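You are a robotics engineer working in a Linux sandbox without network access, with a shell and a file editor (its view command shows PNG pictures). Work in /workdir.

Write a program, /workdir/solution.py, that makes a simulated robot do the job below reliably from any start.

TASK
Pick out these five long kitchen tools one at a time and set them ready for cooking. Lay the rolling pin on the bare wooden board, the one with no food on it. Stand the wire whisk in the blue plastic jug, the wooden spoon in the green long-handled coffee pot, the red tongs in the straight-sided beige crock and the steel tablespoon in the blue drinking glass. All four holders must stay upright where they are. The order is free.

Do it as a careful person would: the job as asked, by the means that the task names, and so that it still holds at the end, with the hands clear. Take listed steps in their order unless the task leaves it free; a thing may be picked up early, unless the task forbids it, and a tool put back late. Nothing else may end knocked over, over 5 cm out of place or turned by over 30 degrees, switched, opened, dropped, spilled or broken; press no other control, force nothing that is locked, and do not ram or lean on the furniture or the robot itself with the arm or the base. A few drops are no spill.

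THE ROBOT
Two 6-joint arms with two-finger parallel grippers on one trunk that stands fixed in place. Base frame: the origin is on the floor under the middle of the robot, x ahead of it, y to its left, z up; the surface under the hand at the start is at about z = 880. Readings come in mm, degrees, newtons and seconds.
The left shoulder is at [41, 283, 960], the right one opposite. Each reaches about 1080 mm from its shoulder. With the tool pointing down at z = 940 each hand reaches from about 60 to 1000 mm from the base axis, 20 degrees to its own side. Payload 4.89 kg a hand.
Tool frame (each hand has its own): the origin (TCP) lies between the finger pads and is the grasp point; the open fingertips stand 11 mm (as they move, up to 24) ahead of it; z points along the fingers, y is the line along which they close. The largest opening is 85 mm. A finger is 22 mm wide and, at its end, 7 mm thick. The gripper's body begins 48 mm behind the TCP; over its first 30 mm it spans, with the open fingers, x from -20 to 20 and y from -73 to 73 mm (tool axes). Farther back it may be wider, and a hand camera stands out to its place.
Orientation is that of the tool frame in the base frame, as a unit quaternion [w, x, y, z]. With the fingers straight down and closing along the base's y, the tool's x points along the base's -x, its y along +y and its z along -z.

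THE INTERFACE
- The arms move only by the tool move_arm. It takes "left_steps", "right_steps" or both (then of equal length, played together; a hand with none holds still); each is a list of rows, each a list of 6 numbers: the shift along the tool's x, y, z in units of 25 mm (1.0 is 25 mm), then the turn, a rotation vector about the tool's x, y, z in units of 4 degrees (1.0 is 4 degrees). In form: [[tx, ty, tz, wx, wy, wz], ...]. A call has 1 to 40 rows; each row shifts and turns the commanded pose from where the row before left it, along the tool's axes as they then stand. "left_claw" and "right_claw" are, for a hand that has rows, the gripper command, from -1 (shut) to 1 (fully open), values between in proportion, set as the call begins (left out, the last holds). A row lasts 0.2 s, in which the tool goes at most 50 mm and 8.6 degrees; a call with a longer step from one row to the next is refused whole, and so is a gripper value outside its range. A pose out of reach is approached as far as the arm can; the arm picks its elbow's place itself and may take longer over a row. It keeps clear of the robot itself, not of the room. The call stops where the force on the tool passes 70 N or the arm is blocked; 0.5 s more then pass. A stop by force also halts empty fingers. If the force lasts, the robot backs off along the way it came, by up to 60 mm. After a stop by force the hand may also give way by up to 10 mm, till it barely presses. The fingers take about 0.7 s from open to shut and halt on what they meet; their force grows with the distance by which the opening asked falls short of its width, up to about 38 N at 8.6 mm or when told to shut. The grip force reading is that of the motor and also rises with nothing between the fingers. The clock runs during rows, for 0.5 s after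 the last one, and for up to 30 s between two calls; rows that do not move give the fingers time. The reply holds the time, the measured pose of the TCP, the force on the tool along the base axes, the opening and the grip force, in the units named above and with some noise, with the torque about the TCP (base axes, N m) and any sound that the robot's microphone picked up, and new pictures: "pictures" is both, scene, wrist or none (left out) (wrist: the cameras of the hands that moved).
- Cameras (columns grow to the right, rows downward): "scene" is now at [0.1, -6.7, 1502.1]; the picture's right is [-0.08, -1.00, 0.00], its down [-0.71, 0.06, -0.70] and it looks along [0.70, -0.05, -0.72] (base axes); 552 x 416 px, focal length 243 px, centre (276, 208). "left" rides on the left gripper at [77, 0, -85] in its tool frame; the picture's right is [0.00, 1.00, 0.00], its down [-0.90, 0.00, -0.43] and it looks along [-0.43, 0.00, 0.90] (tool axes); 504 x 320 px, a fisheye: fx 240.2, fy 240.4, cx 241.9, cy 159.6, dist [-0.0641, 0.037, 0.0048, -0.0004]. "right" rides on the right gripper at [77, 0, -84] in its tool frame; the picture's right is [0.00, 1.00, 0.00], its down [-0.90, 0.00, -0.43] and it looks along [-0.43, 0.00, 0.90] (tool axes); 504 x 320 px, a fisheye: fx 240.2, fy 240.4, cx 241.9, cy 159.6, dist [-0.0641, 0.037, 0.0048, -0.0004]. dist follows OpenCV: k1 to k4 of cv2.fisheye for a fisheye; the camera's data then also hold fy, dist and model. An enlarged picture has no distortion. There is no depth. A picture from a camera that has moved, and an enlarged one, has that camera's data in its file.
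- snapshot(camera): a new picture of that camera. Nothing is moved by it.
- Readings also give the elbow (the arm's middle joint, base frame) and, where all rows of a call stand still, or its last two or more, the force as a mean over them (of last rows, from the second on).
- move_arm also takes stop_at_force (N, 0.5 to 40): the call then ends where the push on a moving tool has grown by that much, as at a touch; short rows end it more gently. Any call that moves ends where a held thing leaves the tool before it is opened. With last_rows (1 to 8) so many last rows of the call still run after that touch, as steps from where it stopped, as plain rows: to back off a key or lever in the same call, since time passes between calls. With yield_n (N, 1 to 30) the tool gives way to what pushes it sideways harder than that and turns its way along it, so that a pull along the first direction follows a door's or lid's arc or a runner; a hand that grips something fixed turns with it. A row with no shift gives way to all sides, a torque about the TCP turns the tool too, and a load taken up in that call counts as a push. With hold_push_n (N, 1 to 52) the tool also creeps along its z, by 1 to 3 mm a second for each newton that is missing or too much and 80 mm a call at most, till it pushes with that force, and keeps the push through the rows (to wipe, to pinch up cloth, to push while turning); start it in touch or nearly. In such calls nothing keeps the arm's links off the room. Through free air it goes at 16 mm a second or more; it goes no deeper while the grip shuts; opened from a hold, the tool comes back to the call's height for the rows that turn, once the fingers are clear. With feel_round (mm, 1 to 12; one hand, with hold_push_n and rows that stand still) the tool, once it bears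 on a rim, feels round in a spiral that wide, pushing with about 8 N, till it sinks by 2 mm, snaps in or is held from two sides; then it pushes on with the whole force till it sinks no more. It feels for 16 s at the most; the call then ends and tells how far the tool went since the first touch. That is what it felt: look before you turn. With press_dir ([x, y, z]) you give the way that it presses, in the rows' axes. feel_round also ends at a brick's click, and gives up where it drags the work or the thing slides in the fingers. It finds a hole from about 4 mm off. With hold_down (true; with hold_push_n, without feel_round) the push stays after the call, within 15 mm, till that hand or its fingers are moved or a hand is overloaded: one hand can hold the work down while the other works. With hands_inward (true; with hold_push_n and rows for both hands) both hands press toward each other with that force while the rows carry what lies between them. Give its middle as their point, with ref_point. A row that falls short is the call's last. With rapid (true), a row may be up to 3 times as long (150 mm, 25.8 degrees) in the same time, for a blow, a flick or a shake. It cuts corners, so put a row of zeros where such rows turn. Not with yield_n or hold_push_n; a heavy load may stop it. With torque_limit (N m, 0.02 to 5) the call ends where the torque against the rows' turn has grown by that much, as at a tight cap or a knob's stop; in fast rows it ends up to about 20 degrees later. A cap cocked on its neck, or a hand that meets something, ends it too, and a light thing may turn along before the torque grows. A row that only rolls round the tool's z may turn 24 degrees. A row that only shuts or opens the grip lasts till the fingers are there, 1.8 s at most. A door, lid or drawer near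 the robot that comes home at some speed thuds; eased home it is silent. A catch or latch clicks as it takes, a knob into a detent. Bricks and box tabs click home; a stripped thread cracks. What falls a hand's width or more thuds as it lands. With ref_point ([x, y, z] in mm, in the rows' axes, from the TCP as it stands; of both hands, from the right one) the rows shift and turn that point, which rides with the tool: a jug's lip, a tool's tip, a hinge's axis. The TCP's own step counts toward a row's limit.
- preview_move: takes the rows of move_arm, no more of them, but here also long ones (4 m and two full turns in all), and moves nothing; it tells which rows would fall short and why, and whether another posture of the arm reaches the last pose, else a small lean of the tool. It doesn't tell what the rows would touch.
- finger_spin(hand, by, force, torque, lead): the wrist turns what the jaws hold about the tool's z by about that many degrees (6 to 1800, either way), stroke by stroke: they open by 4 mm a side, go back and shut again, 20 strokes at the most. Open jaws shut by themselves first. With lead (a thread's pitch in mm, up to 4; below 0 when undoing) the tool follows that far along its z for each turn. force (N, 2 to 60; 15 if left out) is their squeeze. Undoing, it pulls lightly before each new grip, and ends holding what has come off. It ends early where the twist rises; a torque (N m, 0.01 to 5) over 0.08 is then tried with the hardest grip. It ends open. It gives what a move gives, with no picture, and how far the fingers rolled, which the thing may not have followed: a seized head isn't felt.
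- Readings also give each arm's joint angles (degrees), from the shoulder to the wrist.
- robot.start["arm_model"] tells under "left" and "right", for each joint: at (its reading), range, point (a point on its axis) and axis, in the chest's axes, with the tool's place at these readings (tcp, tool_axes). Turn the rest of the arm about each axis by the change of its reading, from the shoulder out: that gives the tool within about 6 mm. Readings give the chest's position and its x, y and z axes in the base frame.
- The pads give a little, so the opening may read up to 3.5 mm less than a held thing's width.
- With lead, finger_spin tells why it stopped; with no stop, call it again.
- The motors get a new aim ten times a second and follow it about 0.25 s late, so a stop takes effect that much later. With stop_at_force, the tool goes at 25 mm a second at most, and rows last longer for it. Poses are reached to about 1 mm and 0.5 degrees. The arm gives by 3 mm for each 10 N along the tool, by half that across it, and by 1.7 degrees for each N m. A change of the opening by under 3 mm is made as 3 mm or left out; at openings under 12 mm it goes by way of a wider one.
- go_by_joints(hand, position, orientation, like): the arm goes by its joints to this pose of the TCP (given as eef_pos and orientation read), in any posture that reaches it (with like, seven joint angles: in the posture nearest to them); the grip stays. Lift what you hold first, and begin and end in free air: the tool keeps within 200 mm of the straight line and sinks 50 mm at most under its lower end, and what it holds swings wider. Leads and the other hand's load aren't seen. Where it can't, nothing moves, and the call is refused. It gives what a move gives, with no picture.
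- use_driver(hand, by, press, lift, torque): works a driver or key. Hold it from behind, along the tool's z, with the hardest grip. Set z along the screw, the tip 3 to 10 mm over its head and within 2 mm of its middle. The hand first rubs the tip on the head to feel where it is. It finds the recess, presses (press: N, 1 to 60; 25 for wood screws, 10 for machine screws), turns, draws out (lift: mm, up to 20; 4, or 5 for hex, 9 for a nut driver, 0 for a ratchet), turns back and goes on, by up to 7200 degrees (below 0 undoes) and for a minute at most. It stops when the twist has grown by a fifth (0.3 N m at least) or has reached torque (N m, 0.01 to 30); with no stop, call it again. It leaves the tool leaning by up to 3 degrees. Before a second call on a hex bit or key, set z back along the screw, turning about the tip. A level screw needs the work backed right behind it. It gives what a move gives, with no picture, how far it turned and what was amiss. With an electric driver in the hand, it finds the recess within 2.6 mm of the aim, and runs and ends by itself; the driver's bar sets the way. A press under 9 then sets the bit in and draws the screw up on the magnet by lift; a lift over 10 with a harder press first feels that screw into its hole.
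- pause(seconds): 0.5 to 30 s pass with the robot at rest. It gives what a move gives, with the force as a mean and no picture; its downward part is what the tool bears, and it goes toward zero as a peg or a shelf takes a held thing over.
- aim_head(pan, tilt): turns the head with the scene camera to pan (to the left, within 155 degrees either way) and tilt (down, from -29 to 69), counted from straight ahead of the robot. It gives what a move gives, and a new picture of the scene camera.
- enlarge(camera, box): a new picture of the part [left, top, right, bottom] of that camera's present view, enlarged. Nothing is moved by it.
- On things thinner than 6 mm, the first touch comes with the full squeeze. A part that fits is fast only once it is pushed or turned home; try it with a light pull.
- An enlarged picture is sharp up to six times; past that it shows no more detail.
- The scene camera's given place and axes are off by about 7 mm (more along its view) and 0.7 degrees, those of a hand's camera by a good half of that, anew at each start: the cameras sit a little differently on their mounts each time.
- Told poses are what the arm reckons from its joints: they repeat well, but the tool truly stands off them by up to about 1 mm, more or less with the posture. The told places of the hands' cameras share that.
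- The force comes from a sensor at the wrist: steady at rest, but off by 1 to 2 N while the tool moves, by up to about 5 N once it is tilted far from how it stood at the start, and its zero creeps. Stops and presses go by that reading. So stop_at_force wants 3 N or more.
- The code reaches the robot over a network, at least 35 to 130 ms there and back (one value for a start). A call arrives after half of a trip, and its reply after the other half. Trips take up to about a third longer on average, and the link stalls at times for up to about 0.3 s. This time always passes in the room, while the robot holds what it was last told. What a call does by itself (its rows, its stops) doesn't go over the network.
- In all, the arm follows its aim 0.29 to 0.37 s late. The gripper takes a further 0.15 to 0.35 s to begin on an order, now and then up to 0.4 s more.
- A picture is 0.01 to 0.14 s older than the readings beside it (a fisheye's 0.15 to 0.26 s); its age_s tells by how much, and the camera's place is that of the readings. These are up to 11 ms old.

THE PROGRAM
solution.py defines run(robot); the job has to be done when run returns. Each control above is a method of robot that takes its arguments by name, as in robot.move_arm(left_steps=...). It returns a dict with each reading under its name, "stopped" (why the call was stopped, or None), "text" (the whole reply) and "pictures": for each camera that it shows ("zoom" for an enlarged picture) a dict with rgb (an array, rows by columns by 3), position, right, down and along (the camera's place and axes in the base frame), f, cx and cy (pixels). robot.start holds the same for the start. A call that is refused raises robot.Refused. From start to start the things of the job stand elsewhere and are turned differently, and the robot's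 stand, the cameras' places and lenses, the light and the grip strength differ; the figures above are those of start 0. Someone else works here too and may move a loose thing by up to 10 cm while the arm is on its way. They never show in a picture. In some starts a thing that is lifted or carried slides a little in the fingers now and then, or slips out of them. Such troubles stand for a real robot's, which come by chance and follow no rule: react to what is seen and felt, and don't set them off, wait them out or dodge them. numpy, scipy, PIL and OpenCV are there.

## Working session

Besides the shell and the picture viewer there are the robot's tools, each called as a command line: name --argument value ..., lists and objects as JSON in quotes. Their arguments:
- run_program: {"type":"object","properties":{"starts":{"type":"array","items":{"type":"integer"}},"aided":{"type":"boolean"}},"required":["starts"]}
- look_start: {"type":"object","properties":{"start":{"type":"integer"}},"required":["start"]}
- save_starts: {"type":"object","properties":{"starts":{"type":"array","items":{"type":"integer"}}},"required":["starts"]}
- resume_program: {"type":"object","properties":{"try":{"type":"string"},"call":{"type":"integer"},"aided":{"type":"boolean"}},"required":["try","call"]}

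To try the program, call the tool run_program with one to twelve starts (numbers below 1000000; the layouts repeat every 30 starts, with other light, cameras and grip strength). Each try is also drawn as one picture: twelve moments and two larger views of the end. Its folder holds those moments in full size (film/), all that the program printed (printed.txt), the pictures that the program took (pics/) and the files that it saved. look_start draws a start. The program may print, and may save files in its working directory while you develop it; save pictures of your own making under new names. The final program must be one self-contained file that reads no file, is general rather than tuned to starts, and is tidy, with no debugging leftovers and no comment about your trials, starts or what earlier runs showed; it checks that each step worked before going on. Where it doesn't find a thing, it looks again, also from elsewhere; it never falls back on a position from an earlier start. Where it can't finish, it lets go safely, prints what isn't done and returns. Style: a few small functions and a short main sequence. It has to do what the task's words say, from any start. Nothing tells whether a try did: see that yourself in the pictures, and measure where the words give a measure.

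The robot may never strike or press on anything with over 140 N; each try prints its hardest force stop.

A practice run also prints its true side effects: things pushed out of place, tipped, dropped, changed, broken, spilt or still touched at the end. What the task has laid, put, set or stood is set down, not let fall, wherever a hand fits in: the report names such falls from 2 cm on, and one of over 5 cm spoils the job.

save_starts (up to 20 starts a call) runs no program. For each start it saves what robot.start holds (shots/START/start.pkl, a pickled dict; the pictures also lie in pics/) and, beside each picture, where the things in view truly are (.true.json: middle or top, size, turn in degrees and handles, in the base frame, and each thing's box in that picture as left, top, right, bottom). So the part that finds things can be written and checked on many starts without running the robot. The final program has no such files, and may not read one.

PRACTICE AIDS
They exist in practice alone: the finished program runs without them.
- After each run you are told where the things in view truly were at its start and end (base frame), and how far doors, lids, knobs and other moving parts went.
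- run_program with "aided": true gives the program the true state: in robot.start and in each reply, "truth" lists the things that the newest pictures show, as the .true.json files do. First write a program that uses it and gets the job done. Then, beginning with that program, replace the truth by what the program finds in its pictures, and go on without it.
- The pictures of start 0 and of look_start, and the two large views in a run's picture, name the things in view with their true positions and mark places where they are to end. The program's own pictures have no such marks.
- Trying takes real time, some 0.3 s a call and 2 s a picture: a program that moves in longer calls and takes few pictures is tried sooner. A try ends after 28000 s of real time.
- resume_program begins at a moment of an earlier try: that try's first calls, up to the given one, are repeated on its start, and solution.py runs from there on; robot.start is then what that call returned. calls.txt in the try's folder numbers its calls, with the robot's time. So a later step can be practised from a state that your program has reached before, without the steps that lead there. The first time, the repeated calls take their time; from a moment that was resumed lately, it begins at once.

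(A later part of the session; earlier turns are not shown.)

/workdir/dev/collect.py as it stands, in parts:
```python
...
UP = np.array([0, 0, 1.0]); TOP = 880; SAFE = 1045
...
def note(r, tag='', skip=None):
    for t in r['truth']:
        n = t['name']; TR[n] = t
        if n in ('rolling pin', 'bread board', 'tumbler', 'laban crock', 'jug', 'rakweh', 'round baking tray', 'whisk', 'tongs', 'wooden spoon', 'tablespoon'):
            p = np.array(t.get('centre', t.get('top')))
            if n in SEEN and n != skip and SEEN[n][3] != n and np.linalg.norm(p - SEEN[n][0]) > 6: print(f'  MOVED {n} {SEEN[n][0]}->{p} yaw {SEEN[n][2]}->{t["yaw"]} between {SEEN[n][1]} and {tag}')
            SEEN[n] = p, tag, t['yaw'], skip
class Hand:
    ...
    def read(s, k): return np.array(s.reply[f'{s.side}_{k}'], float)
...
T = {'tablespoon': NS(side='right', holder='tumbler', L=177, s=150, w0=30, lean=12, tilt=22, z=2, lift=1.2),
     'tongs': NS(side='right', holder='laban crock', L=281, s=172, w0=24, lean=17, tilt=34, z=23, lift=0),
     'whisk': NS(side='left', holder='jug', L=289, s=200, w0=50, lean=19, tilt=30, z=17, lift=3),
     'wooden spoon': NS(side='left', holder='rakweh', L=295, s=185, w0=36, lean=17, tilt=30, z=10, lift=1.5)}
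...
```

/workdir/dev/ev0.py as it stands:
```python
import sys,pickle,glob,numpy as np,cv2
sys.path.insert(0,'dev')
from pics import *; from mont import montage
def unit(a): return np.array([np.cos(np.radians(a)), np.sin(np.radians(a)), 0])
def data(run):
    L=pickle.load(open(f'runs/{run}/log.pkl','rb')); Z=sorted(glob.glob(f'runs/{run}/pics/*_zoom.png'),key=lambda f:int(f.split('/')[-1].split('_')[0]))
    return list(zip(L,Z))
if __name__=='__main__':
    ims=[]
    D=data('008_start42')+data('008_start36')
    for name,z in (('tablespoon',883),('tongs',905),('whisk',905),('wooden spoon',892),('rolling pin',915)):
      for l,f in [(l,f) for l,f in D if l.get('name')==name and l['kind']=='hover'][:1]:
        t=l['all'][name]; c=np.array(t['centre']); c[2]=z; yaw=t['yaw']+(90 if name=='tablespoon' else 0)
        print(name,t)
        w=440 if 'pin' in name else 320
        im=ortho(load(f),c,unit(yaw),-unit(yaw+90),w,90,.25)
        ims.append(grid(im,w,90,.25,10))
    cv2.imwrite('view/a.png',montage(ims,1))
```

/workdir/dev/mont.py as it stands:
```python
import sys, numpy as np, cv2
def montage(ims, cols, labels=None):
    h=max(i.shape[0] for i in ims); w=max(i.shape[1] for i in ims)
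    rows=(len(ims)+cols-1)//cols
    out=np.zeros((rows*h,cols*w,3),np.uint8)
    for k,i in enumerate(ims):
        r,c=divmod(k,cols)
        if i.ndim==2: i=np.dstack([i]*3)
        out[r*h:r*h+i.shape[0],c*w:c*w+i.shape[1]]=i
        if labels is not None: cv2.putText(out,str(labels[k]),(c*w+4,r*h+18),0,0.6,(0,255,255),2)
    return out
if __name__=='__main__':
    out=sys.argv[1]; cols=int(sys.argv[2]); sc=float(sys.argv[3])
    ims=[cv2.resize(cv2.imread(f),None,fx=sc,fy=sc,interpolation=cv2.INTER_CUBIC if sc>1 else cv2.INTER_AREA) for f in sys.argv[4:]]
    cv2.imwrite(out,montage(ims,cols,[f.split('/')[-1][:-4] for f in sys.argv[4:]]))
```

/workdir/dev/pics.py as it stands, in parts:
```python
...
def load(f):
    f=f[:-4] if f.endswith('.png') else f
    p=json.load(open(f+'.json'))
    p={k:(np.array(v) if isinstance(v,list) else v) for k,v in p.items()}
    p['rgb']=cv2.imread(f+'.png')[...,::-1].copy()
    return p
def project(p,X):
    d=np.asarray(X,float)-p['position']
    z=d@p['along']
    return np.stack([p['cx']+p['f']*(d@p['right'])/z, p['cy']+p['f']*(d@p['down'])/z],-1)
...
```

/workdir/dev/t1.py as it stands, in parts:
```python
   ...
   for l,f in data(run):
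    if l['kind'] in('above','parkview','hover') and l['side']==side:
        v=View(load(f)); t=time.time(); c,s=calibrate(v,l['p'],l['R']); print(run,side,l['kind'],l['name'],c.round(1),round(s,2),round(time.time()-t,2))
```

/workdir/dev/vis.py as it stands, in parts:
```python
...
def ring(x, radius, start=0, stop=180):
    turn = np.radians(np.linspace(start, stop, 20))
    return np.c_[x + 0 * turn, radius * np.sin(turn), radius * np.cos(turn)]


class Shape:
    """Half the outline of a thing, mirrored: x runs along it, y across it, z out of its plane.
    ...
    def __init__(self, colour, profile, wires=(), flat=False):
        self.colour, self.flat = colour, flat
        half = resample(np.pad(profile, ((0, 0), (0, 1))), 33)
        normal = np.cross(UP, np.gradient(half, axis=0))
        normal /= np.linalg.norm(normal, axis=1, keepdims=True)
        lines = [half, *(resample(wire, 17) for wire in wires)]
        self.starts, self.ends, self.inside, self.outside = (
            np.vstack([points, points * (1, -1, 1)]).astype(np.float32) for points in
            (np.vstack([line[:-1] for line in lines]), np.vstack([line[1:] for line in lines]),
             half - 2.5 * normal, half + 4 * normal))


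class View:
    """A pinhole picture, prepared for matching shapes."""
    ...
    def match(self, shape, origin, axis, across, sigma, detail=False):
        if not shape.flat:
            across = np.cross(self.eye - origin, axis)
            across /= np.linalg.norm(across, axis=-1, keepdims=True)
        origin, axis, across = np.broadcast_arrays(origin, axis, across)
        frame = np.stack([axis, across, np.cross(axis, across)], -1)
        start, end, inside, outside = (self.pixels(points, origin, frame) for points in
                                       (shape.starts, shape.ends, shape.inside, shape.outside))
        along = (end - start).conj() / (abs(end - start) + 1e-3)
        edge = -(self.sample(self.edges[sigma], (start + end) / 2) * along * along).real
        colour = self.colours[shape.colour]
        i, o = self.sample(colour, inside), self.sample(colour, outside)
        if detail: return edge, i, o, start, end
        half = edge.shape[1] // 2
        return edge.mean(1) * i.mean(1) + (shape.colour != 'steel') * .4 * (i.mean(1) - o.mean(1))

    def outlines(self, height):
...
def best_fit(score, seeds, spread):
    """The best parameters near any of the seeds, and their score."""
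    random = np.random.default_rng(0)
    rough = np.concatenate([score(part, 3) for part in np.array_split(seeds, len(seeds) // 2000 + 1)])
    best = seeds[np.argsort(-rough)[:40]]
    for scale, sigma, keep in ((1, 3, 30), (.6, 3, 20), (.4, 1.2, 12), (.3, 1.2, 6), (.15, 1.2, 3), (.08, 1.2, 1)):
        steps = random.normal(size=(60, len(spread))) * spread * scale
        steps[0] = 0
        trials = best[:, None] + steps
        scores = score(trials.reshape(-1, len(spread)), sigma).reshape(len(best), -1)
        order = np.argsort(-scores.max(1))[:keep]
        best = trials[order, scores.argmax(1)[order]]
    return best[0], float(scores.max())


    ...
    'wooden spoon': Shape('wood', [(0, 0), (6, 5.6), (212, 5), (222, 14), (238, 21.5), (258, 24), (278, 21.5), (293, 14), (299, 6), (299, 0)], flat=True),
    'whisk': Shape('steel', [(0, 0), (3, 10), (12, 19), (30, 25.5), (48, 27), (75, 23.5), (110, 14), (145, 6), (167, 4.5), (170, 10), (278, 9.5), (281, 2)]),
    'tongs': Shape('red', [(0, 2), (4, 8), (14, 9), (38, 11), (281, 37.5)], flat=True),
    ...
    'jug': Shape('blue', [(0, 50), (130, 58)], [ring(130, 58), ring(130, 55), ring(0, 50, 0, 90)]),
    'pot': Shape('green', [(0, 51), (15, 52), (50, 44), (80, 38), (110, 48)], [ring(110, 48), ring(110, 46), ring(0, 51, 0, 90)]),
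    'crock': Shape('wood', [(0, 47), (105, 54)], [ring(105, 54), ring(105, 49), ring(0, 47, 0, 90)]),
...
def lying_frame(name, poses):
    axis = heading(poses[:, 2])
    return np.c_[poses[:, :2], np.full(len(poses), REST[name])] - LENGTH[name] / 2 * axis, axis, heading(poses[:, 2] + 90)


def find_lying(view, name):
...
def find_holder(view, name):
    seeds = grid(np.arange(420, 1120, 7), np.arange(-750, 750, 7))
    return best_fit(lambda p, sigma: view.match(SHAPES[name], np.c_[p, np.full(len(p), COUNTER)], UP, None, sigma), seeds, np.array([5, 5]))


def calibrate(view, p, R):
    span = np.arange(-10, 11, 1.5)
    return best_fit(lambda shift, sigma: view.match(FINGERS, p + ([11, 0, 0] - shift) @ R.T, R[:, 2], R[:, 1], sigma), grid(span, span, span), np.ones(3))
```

```bash
cd /workdir; cat > dev/ev1.py <<'E'
import sys,time; sys.path.insert(0,'dev')
from ev0 import *; from vis import *
TN={'board':'bread board','jug':'jug','pot':'rakweh','crock':'laban crock','glass':'tumbler'}
def wrap(a): return (a+180)%360-180
def true_pose(name,T):
    t=T.get(TN.get(name,name))
    if t is None: return None
    if 'top' in t: return np.array(t['top'][:2])
    c=np.array(t['centre'])
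    if c[2]>935: return None
    if name=='tablespoon': return np.r_[c[:2]+3*unit(t['yaw']+90)[:2],t['yaw']-90]
    if name=='tongs': return np.r_[(np.array(t['handles'][0])+(140.5-119)*unit(t['yaw']))[:2],t['yaw']]
    if name=='whisk': return np.r_[c[:2],t['yaw']+180]
    return np.r_[c[:2],t['yaw']]
def draw(im,v,shape,o,a,b,col=(0,255,0)):
    e,i,out,s,t=v.match(shape,o,a,b,1.2,True)
    for k in range(s.shape[1]):
        c=(0,255,0) if e[0,k]>.4 else (0,255,255) if e[0,k]>0 else (0,0,255)
        m=(s[0,k]+t[0,k])/2*im.shape[1]/v.rgb.shape[1]
        if abs(m)<1e4: cv2.circle(im,(int(m.real),int(m.imag)),1,c,-1)
def frame(name,p):
    return lying_frame(name,p[None]) if len(p)==3 else (np.r_[p,880][None],UP,None)
def views(run):
    D=data(run); cal={}
    for side in ('left','right'):
        cal[side]=np.median([calibrate(View(load(f)),l['p'],l['R'])[0] for l,f in D if l['kind'] in('above','parkview') and l['side']==side],0)
    for l,f in D:
        p=load(f); yield l,f,p,View(p,l['R']@cal[l['side']] if 'R' in l else 0)
if __name__=='__main__':
  res={}
  for run in ('008_start42','008_start36'):
    for l,f,p,v in views(run):
        if l['kind'] not in ('survey','parkview','calib','above','hover'): continue
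        for name in SHAPES:
            tp=true_pose(name,l['all'])
            t0=time.time(); q,s=find_lying(v,name) if name in REST else find_holder(v,name); dt=time.time()-t0
            if tp is None: ok=False; vis=False
            else:
                e=q-tp
                if len(e)==3:
                    e[2]=wrap(e[2]) if name not in('board','rolling pin') else wrap(2*e[2])/2
                    e[:2]=e[:2]@unit(tp[2])[:2],e[:2]@unit(tp[2]+90)[:2]
                ok=np.abs(e).max()<25
                px=project(p,np.r_[tp[:2],920]); vis=(px>40).all() and px[0]<p['rgb'].shape[1]-40 and px[1]<p['rgb'].shape[0]-(120 if 'R' in l else 30)
            res.setdefault(name,[]).append((ok,vis,s,l['kind'],e.round(1) if tp is not None else None,f[5:16]+f[-13:-9],dt,l.get('name')))
  for name,r in res.items():
    print(name,'time %.2f'%np.mean([x[6] for x in r]))
    print('  true ',' '.join('%.2f'%x for x in sorted(x[2] for x in r if x[0])))
    print('  false',' '.join('%.2f(%s)'%(x[2],x[5][9:]) for x in sorted((x for x in r if not x[0]),key=lambda x:-x[2])[:5]))
    print('  missed',[x[5][9:] for x in r if x[1] and not x[0]])
    print('  err',' '.join(x[3][:2]+str(x[4]).replace(' ',',').replace(',,',',').replace('[,','[') for x in r if x[0] and (x[7]==name or name not in REST or name=='board') and x[2]>.6))
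E
python3 dev/ev1.py
```

```text
tablespoon time 0.12
  true  0.71 0.71 0.74 0.75 0.76 0.77 0.80
  false 0.75(42/010) 0.71(36/010) 0.71(42/007) 0.70(42/009) 0.68(36/005)
  missed ['42/007', '42/009', '42/020', '42/031', '36/007', '36/009', '36/020', '36/027']
  err ho[-4.4,-1.1,0.5] ab[-5.6,-1.,-0.1] ho[-4.7,-1.,-0.3]
wooden spoon time 0.12
  true  0.54 0.68 0.75 0.78 0.80 0.81 0.86 0.88 0.88 0.88 0.91 0.92 0.93 0.96 0.99 1.00 1.01 1.01 1.01 1.01 1.02 1.03 1.06 1.07 1.15 1.21 1.21 1.21 1.21 1.22 1.23 1.23 1.23 1.23 1.25 1.25
  false 0.77(42/020) 0.75(42/009) 0.72(42/010) 0.69(36/015) 0.63(42/031)
  missed ['42/010', '42/020', '42/031', '42/120']
  err ab[4.1,2.8,0.2] ho[3.5,1.4,0.3] ab[4.7,3.5,0.1] ho[3.8,1.4,0.,] ab[0.7,-0.6,0.6] ho[0.7,-1.,,0.5] ab[-1.2,0.8,-0.1] ho[1.3,0.3,0.1]
whisk time 0.12
  true  0.51 0.55 0.55 0.63 0.64 0.65 0.67 0.68 0.69 0.70 0.71 0.71 0.74 0.74 0.75 0.76 0.76 0.78
  false 0.57(36/012) 0.56(42/066) 0.53(42/007) 0.53(36/067) 0.51(42/010)
  missed ['42/005', '42/007', '42/010', '42/066', '36/005', '36/007', '36/010', '36/025', '36/032', '36/067']
  err ab[0.7,4.5,0.6] ho[-3.3,1.2,1.1] ab[-3.8,2.7,2.2] ho[-4.3,0.5,2.2]
tongs time 0.12
  true  0.25 0.26 0.30 0.35 0.36 0.42 0.51 0.59 0.60 0.65 0.68 0.70 0.73 0.79 0.83 0.86 0.86 0.86 0.88 0.89 0.89 0.91 0.92 0.93 0.93 0.94
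  false 0.71(42/151) 0.71(42/174) 0.60(36/099) 0.56(36/101) 0.51(36/175)
  missed []
  err ab[5.2,-0.6,0.5] ho[7.7,-0.9,0.8] ab[-0.9,-0.,,0.6] ho[5.5,-0.5,0.8]
rolling pin time 0.12
  true  0.24 0.25 0.26 0.35 0.44 0.44 0.47 0.49 0.49 0.51 0.51 0.55 0.57 0.60 0.62 0.65 0.66 0.68 0.73 0.74 0.85 0.86 0.87 0.88 0.88 0.89 0.89 0.91 0.94 0.94 0.95 0.98 1.00 1.03 1.07
  false 0.36(42/020) 0.30(42/009) 0.26(42/151) 0.26(42/174) 0.23(36/034)
  missed []
  err ab[-0.9,1.,,0.6] ho[1.8,-0.4,0.7] ab[-0.6,-0.5,0.1] ho[6.2,-0.9,-0.1]
board time 0.12
  true  0.31 0.35 0.42 0.42 0.43 0.43 0.46 0.48 0.48 0.54 0.55 0.70 0.73 0.76 0.79 0.87 1.03 1.04 1.08 1.20 1.21
  false 0.32(36/012) 0.32(36/010) 0.31(36/069) 0.29(36/099) 0.29(42/068)
  missed []
  err su[-19.1,-13.7,,0.7] pa[3.2,-5.5,-0.6] ab[1.,-0.4,0.1] ho[-8.1,1.,-0.2] su[-9.2,-2.5,-0.4] pa[5.9,-3.5,-0.1] ab[-3.1,-2.,,0.1] ho[-2.,-4.5,0.8] ab[-3.7,-0.4,-0.4] ab[-3.8,-0.1,-0.6]
jug time 0.17
  true  0.05 0.17 0.34 0.36 0.38 0.40 0.60 0.69 0.76 0.78 0.81 0.82 0.83 0.89 0.96 1.00 1.10
  false 0.28(36/067) 0.27(42/066) 0.25(42/151) 0.25(42/012) 0.24(42/174)
  missed []
  err su[-16.5,,6.3] pa[7.3,5.1] ho[-2.8,-2.5] su[8.5,5.5] su[12.9,8.9] pa[0.6,2.4] ca[-5.6,-1.1] ca[-3.,-1.4] ab[-3.,1.] ho[-1.3,4.4]
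pot time 0.17
  true  0.15 0.27 0.30 0.38 0.39 0.42 0.48 0.48 0.55 0.64
  false 0.31(42/009) 0.23(42/007) 0.18(36/009) 0.18(42/066) 0.16(36/067)
  missed []
  err ho[-2.4,-3.5]
crock time 0.17
  true  0.41 0.46 0.53 0.66 0.67 0.75 0.84 0.85 0.85 0.85 0.85 0.85 0.86 0.93
  false 0.64(42/174) 0.62(42/151) 0.52(42/034) 0.48(42/015) 0.43(36/032)
  missed ['42/098', '42/100', '42/151', '42/174', '36/101']
  err su[-14.4,15.,] su[-9.6,20.6] pa[3.,-1.6] ab[3.,-0.9] su[5.,0.6] su[14.9,-0.7] pa[-3.8,4.7] ab[2.6,1.2] ab[-1.2,3.9] ab[-0.,,2.2] ab[0.1,1.3]
glass time 0.17
  true  0.04 0.15 0.43 0.44 0.47 0.52 0.52 0.55 0.55 0.55 0.63 0.66 0.70 0.77
  false 0.64(42/120) 0.58(36/121) 0.50(42/010) 0.48(42/100) 0.47(36/010)
  missed []
  err ab[3.3,4.5] ab[2.9,-0.3] su[20.4,2.1] ab[10.6,2.4]
```

```bash
cd /workdir; cat > dev/t2.py <<'E'
import sys; sys.path.insert(0,'dev')
from ev1 import *
want=sys.argv[1].split(','); names=sys.argv[2].split(',') if len(sys.argv)>2 else list(SHAPES); ims=[]
for run in sorted({w.split('/')[0] for w in want}):
    for l,f,p,v in views([r for r in ('008_start42','008_start36') if r.endswith(run)][0]):
        if run+'/'+f[-12:-9] not in want: continue
        im=cv2.resize(p['rgb'][...,::-1],None,fx=1.7,fy=1.7,interpolation=cv2.INTER_CUBIC)
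        for name in names:
            q,s=find_lying(v,name) if name in REST else find_holder(v,name)
            if s<.4: continue
            draw(im,v,SHAPES[name],*frame(name,q)); x=project(p,np.r_[q[:2],900])*1.7
            cv2.putText(im,'%s %.2f'%(name[:5],s),(int(x[0]),int(x[1])),0,.45,(255,0,255),1)
        ims.append(im)
cv2.imwrite('view/a.png',montage(ims,2))
E
python3 dev/t2.py 42/005,42/007,42/010,42/020
```

```text
(no output)
```

View /workdir/view/a.png

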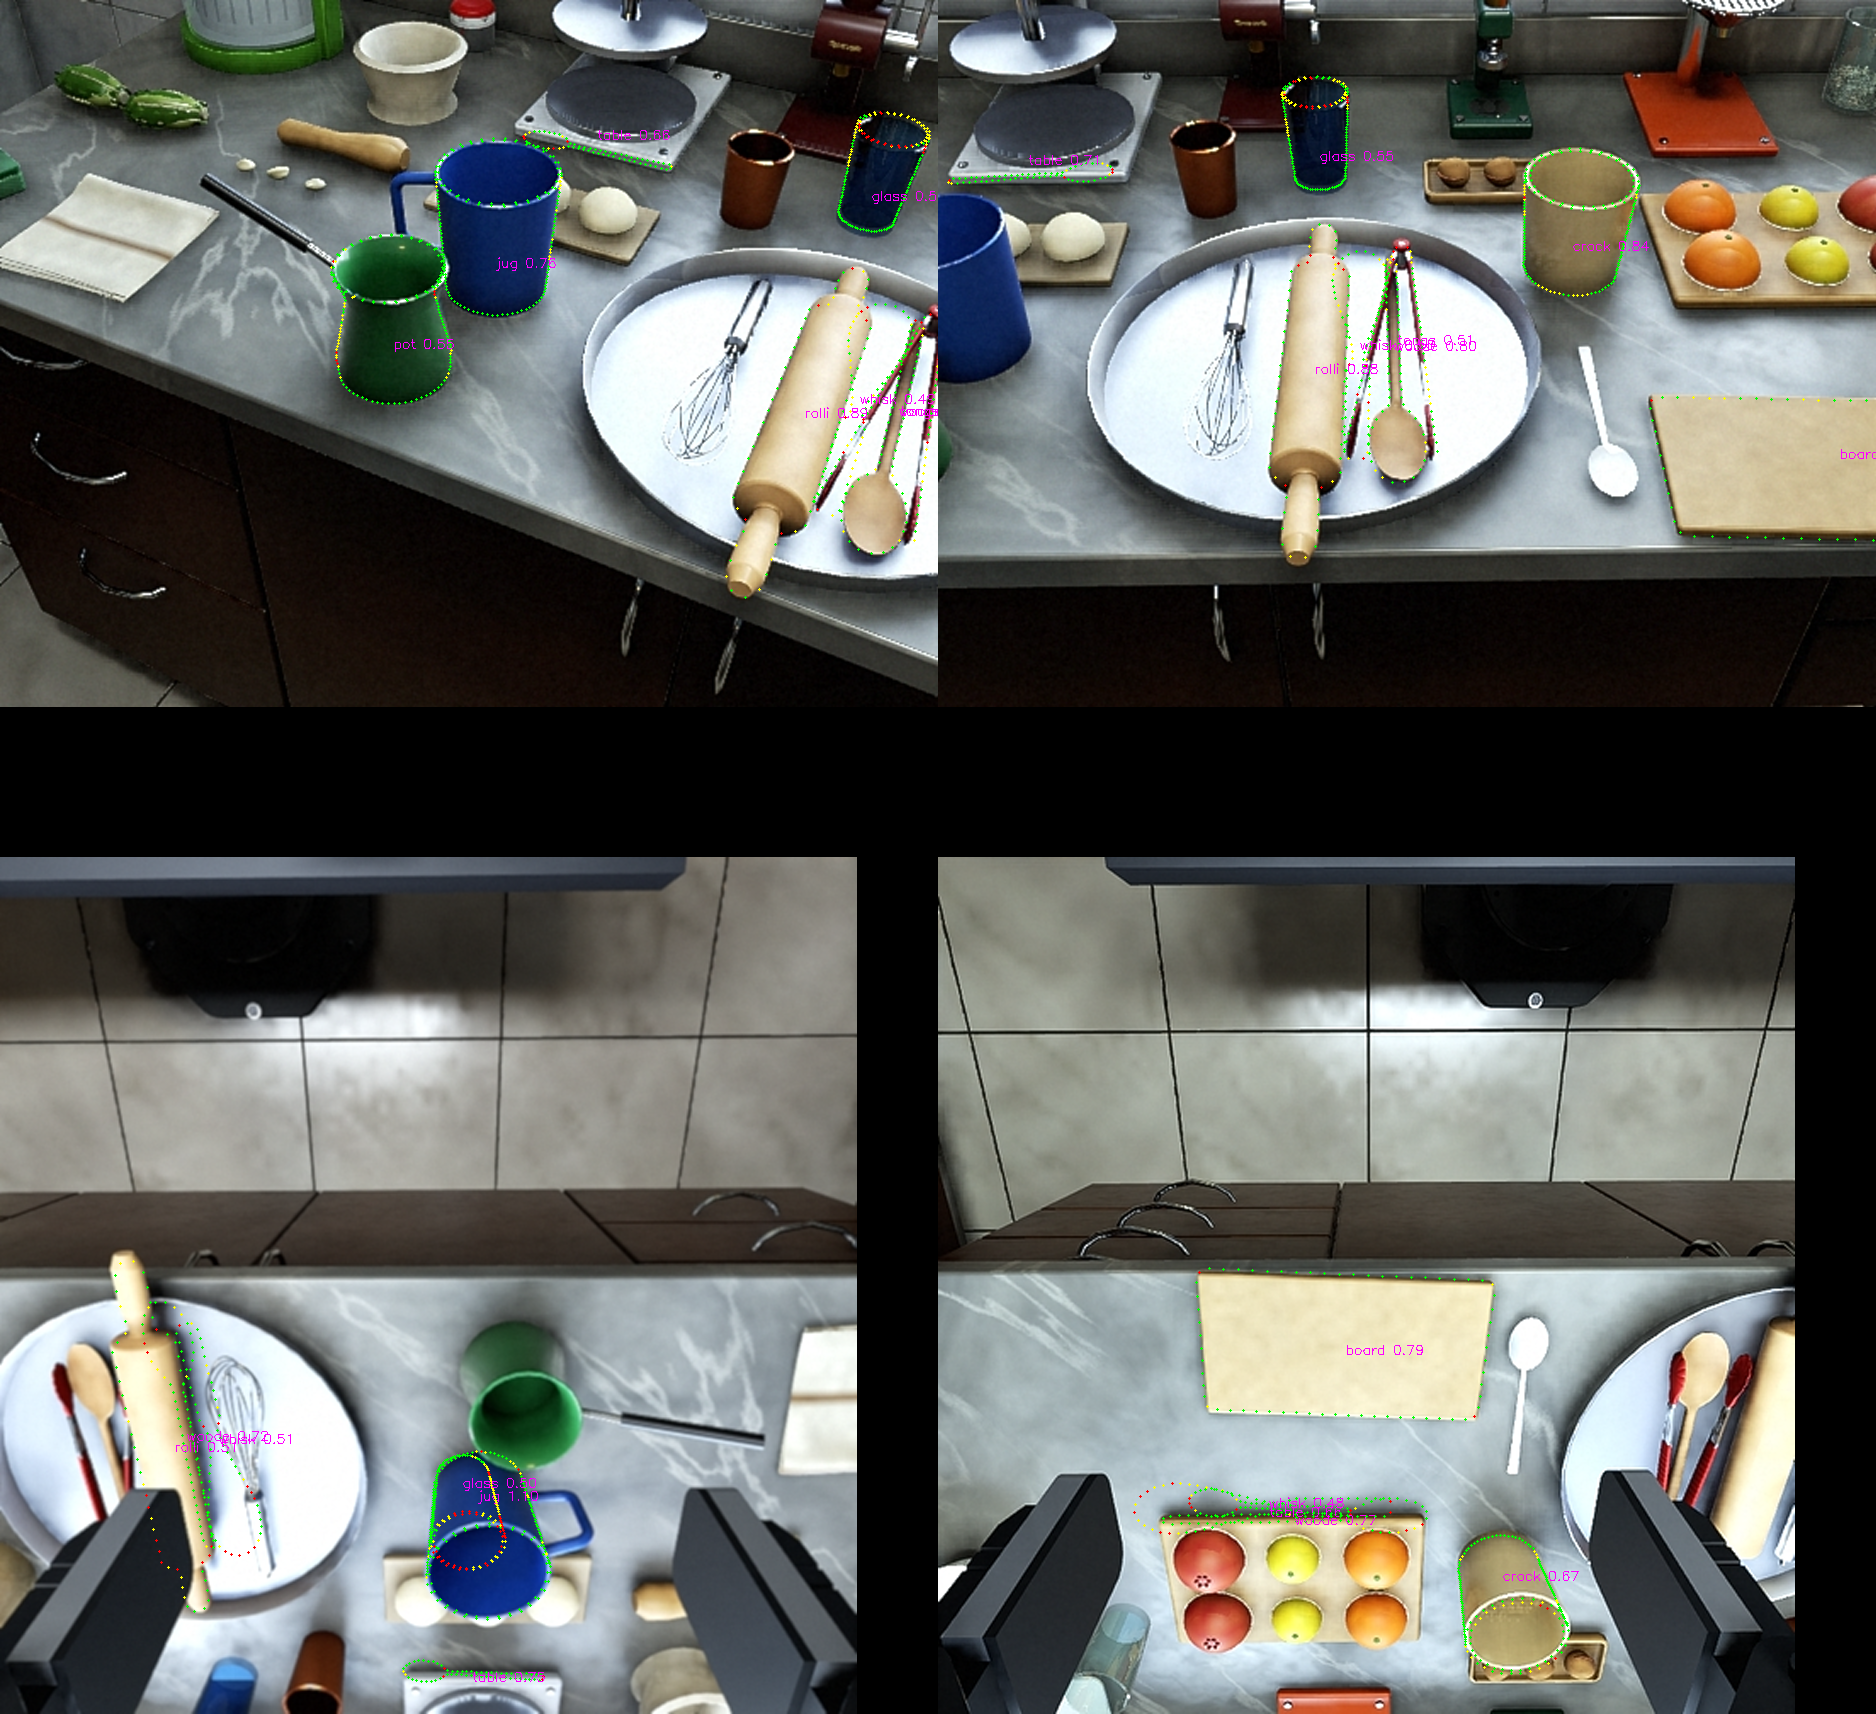

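```bash
cd /workdir; python3 - <<'E'
s=open('dev/vis.py').read()
s=s.replace("""             half - 2.5 * normal, half + 4 * normal))
""","""             half - 2.5 * normal, half + 5 * normal))
        steps, middles = self.ends - self.starts, (self.ends + self.starts) / 2
        crosswise = abs(steps[:, 0]) < .9 * np.linalg.norm(steps, axis=1)
        front = middles[:, 0] < np.median(middles[~crosswise, 0])
        part = np.where(crosswise, 4, 2 * front + (middles[:, 1] > 0))
        parts = np.c_[part[:, None] == np.arange(5), crosswise].astype(np.float32)
        self.parts = parts / np.maximum(parts.sum(0), 1)
""")
s=s.replace("""        half = edge.shape[1] // 2
        return edge.mean(1) * i.mean(1) + (shape.colour != 'steel') * .4 * (i.mean(1) - o.mean(1))
""","""        edge = np.exp(np.log((np.maximum(edge, 0) ** 2) @ shape.parts + .01).mean(1) / 2)
        return edge * (i.mean(1) * (1 - .5 * o.mean(1)) if shape.colour != 'steel' else i.mean(1) * o.mean(1)) ** .5
""")
s=s.replace("(278, 9.5), (281, 2)]),","(278, 9.5), (281, 2)], [[(10, 8, 0), (48, 15, 0), (110, 8, 0), (150, 2, 0)]]),")
s=s.replace("'pot': Shape('green', [(0, 51), (15, 52), (50, 44), (80, 38), (110, 48)], [ring(110, 48), ring(110, 46), ring(0, 51, 0, 90)])","'pot': Shape('green', [(0, 51), (20, 53), (50, 46), (80, 40), (110, 48)], [ring(110, 48), ring(110, 46), ring(0, 51, 0, 90)])")
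s=s.replace("best = seeds[np.argsort(-rough)[:40]]","best = seeds[np.argsort(-rough)[:100]]")
open('dev/vis.py','w').write(s)
E
python3 dev/ev1.py | grep -v err
```

```text
tablespoon time 0.14
  true  0.65 0.73 0.74 0.75 0.77 0.77 0.80 0.80
  false 0.73(42/010) 0.71(42/007) 0.70(36/010) 0.68(36/007) 0.68(42/098)
  missed ['42/007', '42/009', '42/020', '42/027', '42/031', '36/007', '36/027']
wooden spoon time 0.14
  true  0.47 0.53 0.57 0.59 0.61 0.62 0.63 0.63 0.65 0.66 0.66 0.66 0.67 0.67 0.70 0.70 0.71 0.72 0.73 0.73 0.74 0.74 0.76 0.76 0.77 0.79 0.80 0.81 0.81 0.81 0.81 0.82 0.82 0.82 0.83 0.84
  false 0.58(42/020) 0.56(42/009) 0.53(42/010) 0.52(42/027) 0.50(36/015)
  missed ['42/010', '42/020', '42/031', '42/120']
whisk time 0.17
  true  0.53 0.53 0.54 0.56 0.57 0.57 0.57 0.64 0.65 0.66 0.68 0.69 0.69 0.70 0.70 0.71 0.71 0.72 0.72 0.72
  false 0.57(42/010) 0.55(42/007) 0.55(36/012) 0.54(42/174) 0.54(42/005)
  missed ['42/005', '42/007', '42/010', '42/066', '42/068', '36/005', '36/010', '36/032', '36/067']
tongs time 0.14
  true  0.30 0.31 0.40 0.44 0.46 0.49 0.53 0.60 0.62 0.63 0.66 0.66 0.66 0.67 0.68 0.69 0.69 0.72
  false 0.52(42/151) 0.50(42/174) 0.48(42/012) 0.40(36/175) 0.39(36/099)
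  missed ['42/007', '42/010', '42/020', '42/031', '36/032']
rolling pin time 0.14
  true  0.37 0.39 0.40 0.41 0.42 0.42 0.43 0.43 0.46 0.47 0.47 0.49 0.50 0.52 0.52 0.56 0.57 0.57 0.59 0.59 0.60 0.60 0.61 0.62 0.62 0.64 0.65 0.67
  false 0.57(36/007) 0.55(36/009) 0.36(42/027) 0.33(42/020) 0.33(42/009)
  missed ['36/007', '36/009']
board time 0.14
  true  0.41 0.41 0.42 0.45 0.46 0.47 0.50 0.62 0.62 0.64 0.72 0.74 0.77 0.83 0.84
  false 0.41(36/034) 0.39(36/099) 0.39(36/027) 0.38(42/098) 0.38(42/007)
  missed ['36/034']
jug time 0.21
  true  0.16 0.24 0.36 0.42 0.56 0.56 0.56 0.58 0.59 0.62 0.65 0.68 0.75 0.75
  false 0.28(42/151) 0.27(42/174) 0.27(36/121) 0.25(42/066) 0.25(42/120)
  missed ['42/120', '36/121']
pot time 0.21
  true  0.27 0.28 0.32 0.32 0.38
  false 0.39(42/010) 0.37(36/010) 0.23(36/121) 0.22(36/012) 0.21(42/066)
  missed ['42/010', '36/010', '36/121']
crock time 0.21
  true  0.39 0.52 0.53 0.55 0.57 0.57 0.59 0.59 0.59 0.60 0.64
  false 0.54(42/174) 0.52(42/151) 0.48(36/007) 0.43(36/025) 0.40(42/066)
  missed ['42/066', '42/068', '42/098', '42/100', '42/151', '42/174', '36/007', '36/101']
glass time 0.21
  true  0.23 0.40 0.43 0.45 0.46 0.46 0.46 0.46 0.49 0.54 0.57 0.57 0.58
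  false 0.48(42/120) 0.45(36/121) 0.34(42/100) 0.32(42/010) 0.31(36/012)
  missed []
```

```bash
cd /workdir; P=runs/008_start42/pics; python3 dev/mont.py view/a.png 5 0.75 $P/049_zoom.png $P/050_zoom.png $P/052_zoom.png $P/056_zoom.png $P/060_zoom.png $P/082_zoom.png $P/083_zoom.png $P/085_zoom.png $P/089_zoom.png $P/092_zoom.png $P/136_zoom.png $P/137_zoom.png $P/139_zoom.png $P/143_zoom.png $P/146_zoom.png
```

```text
(no output)
```

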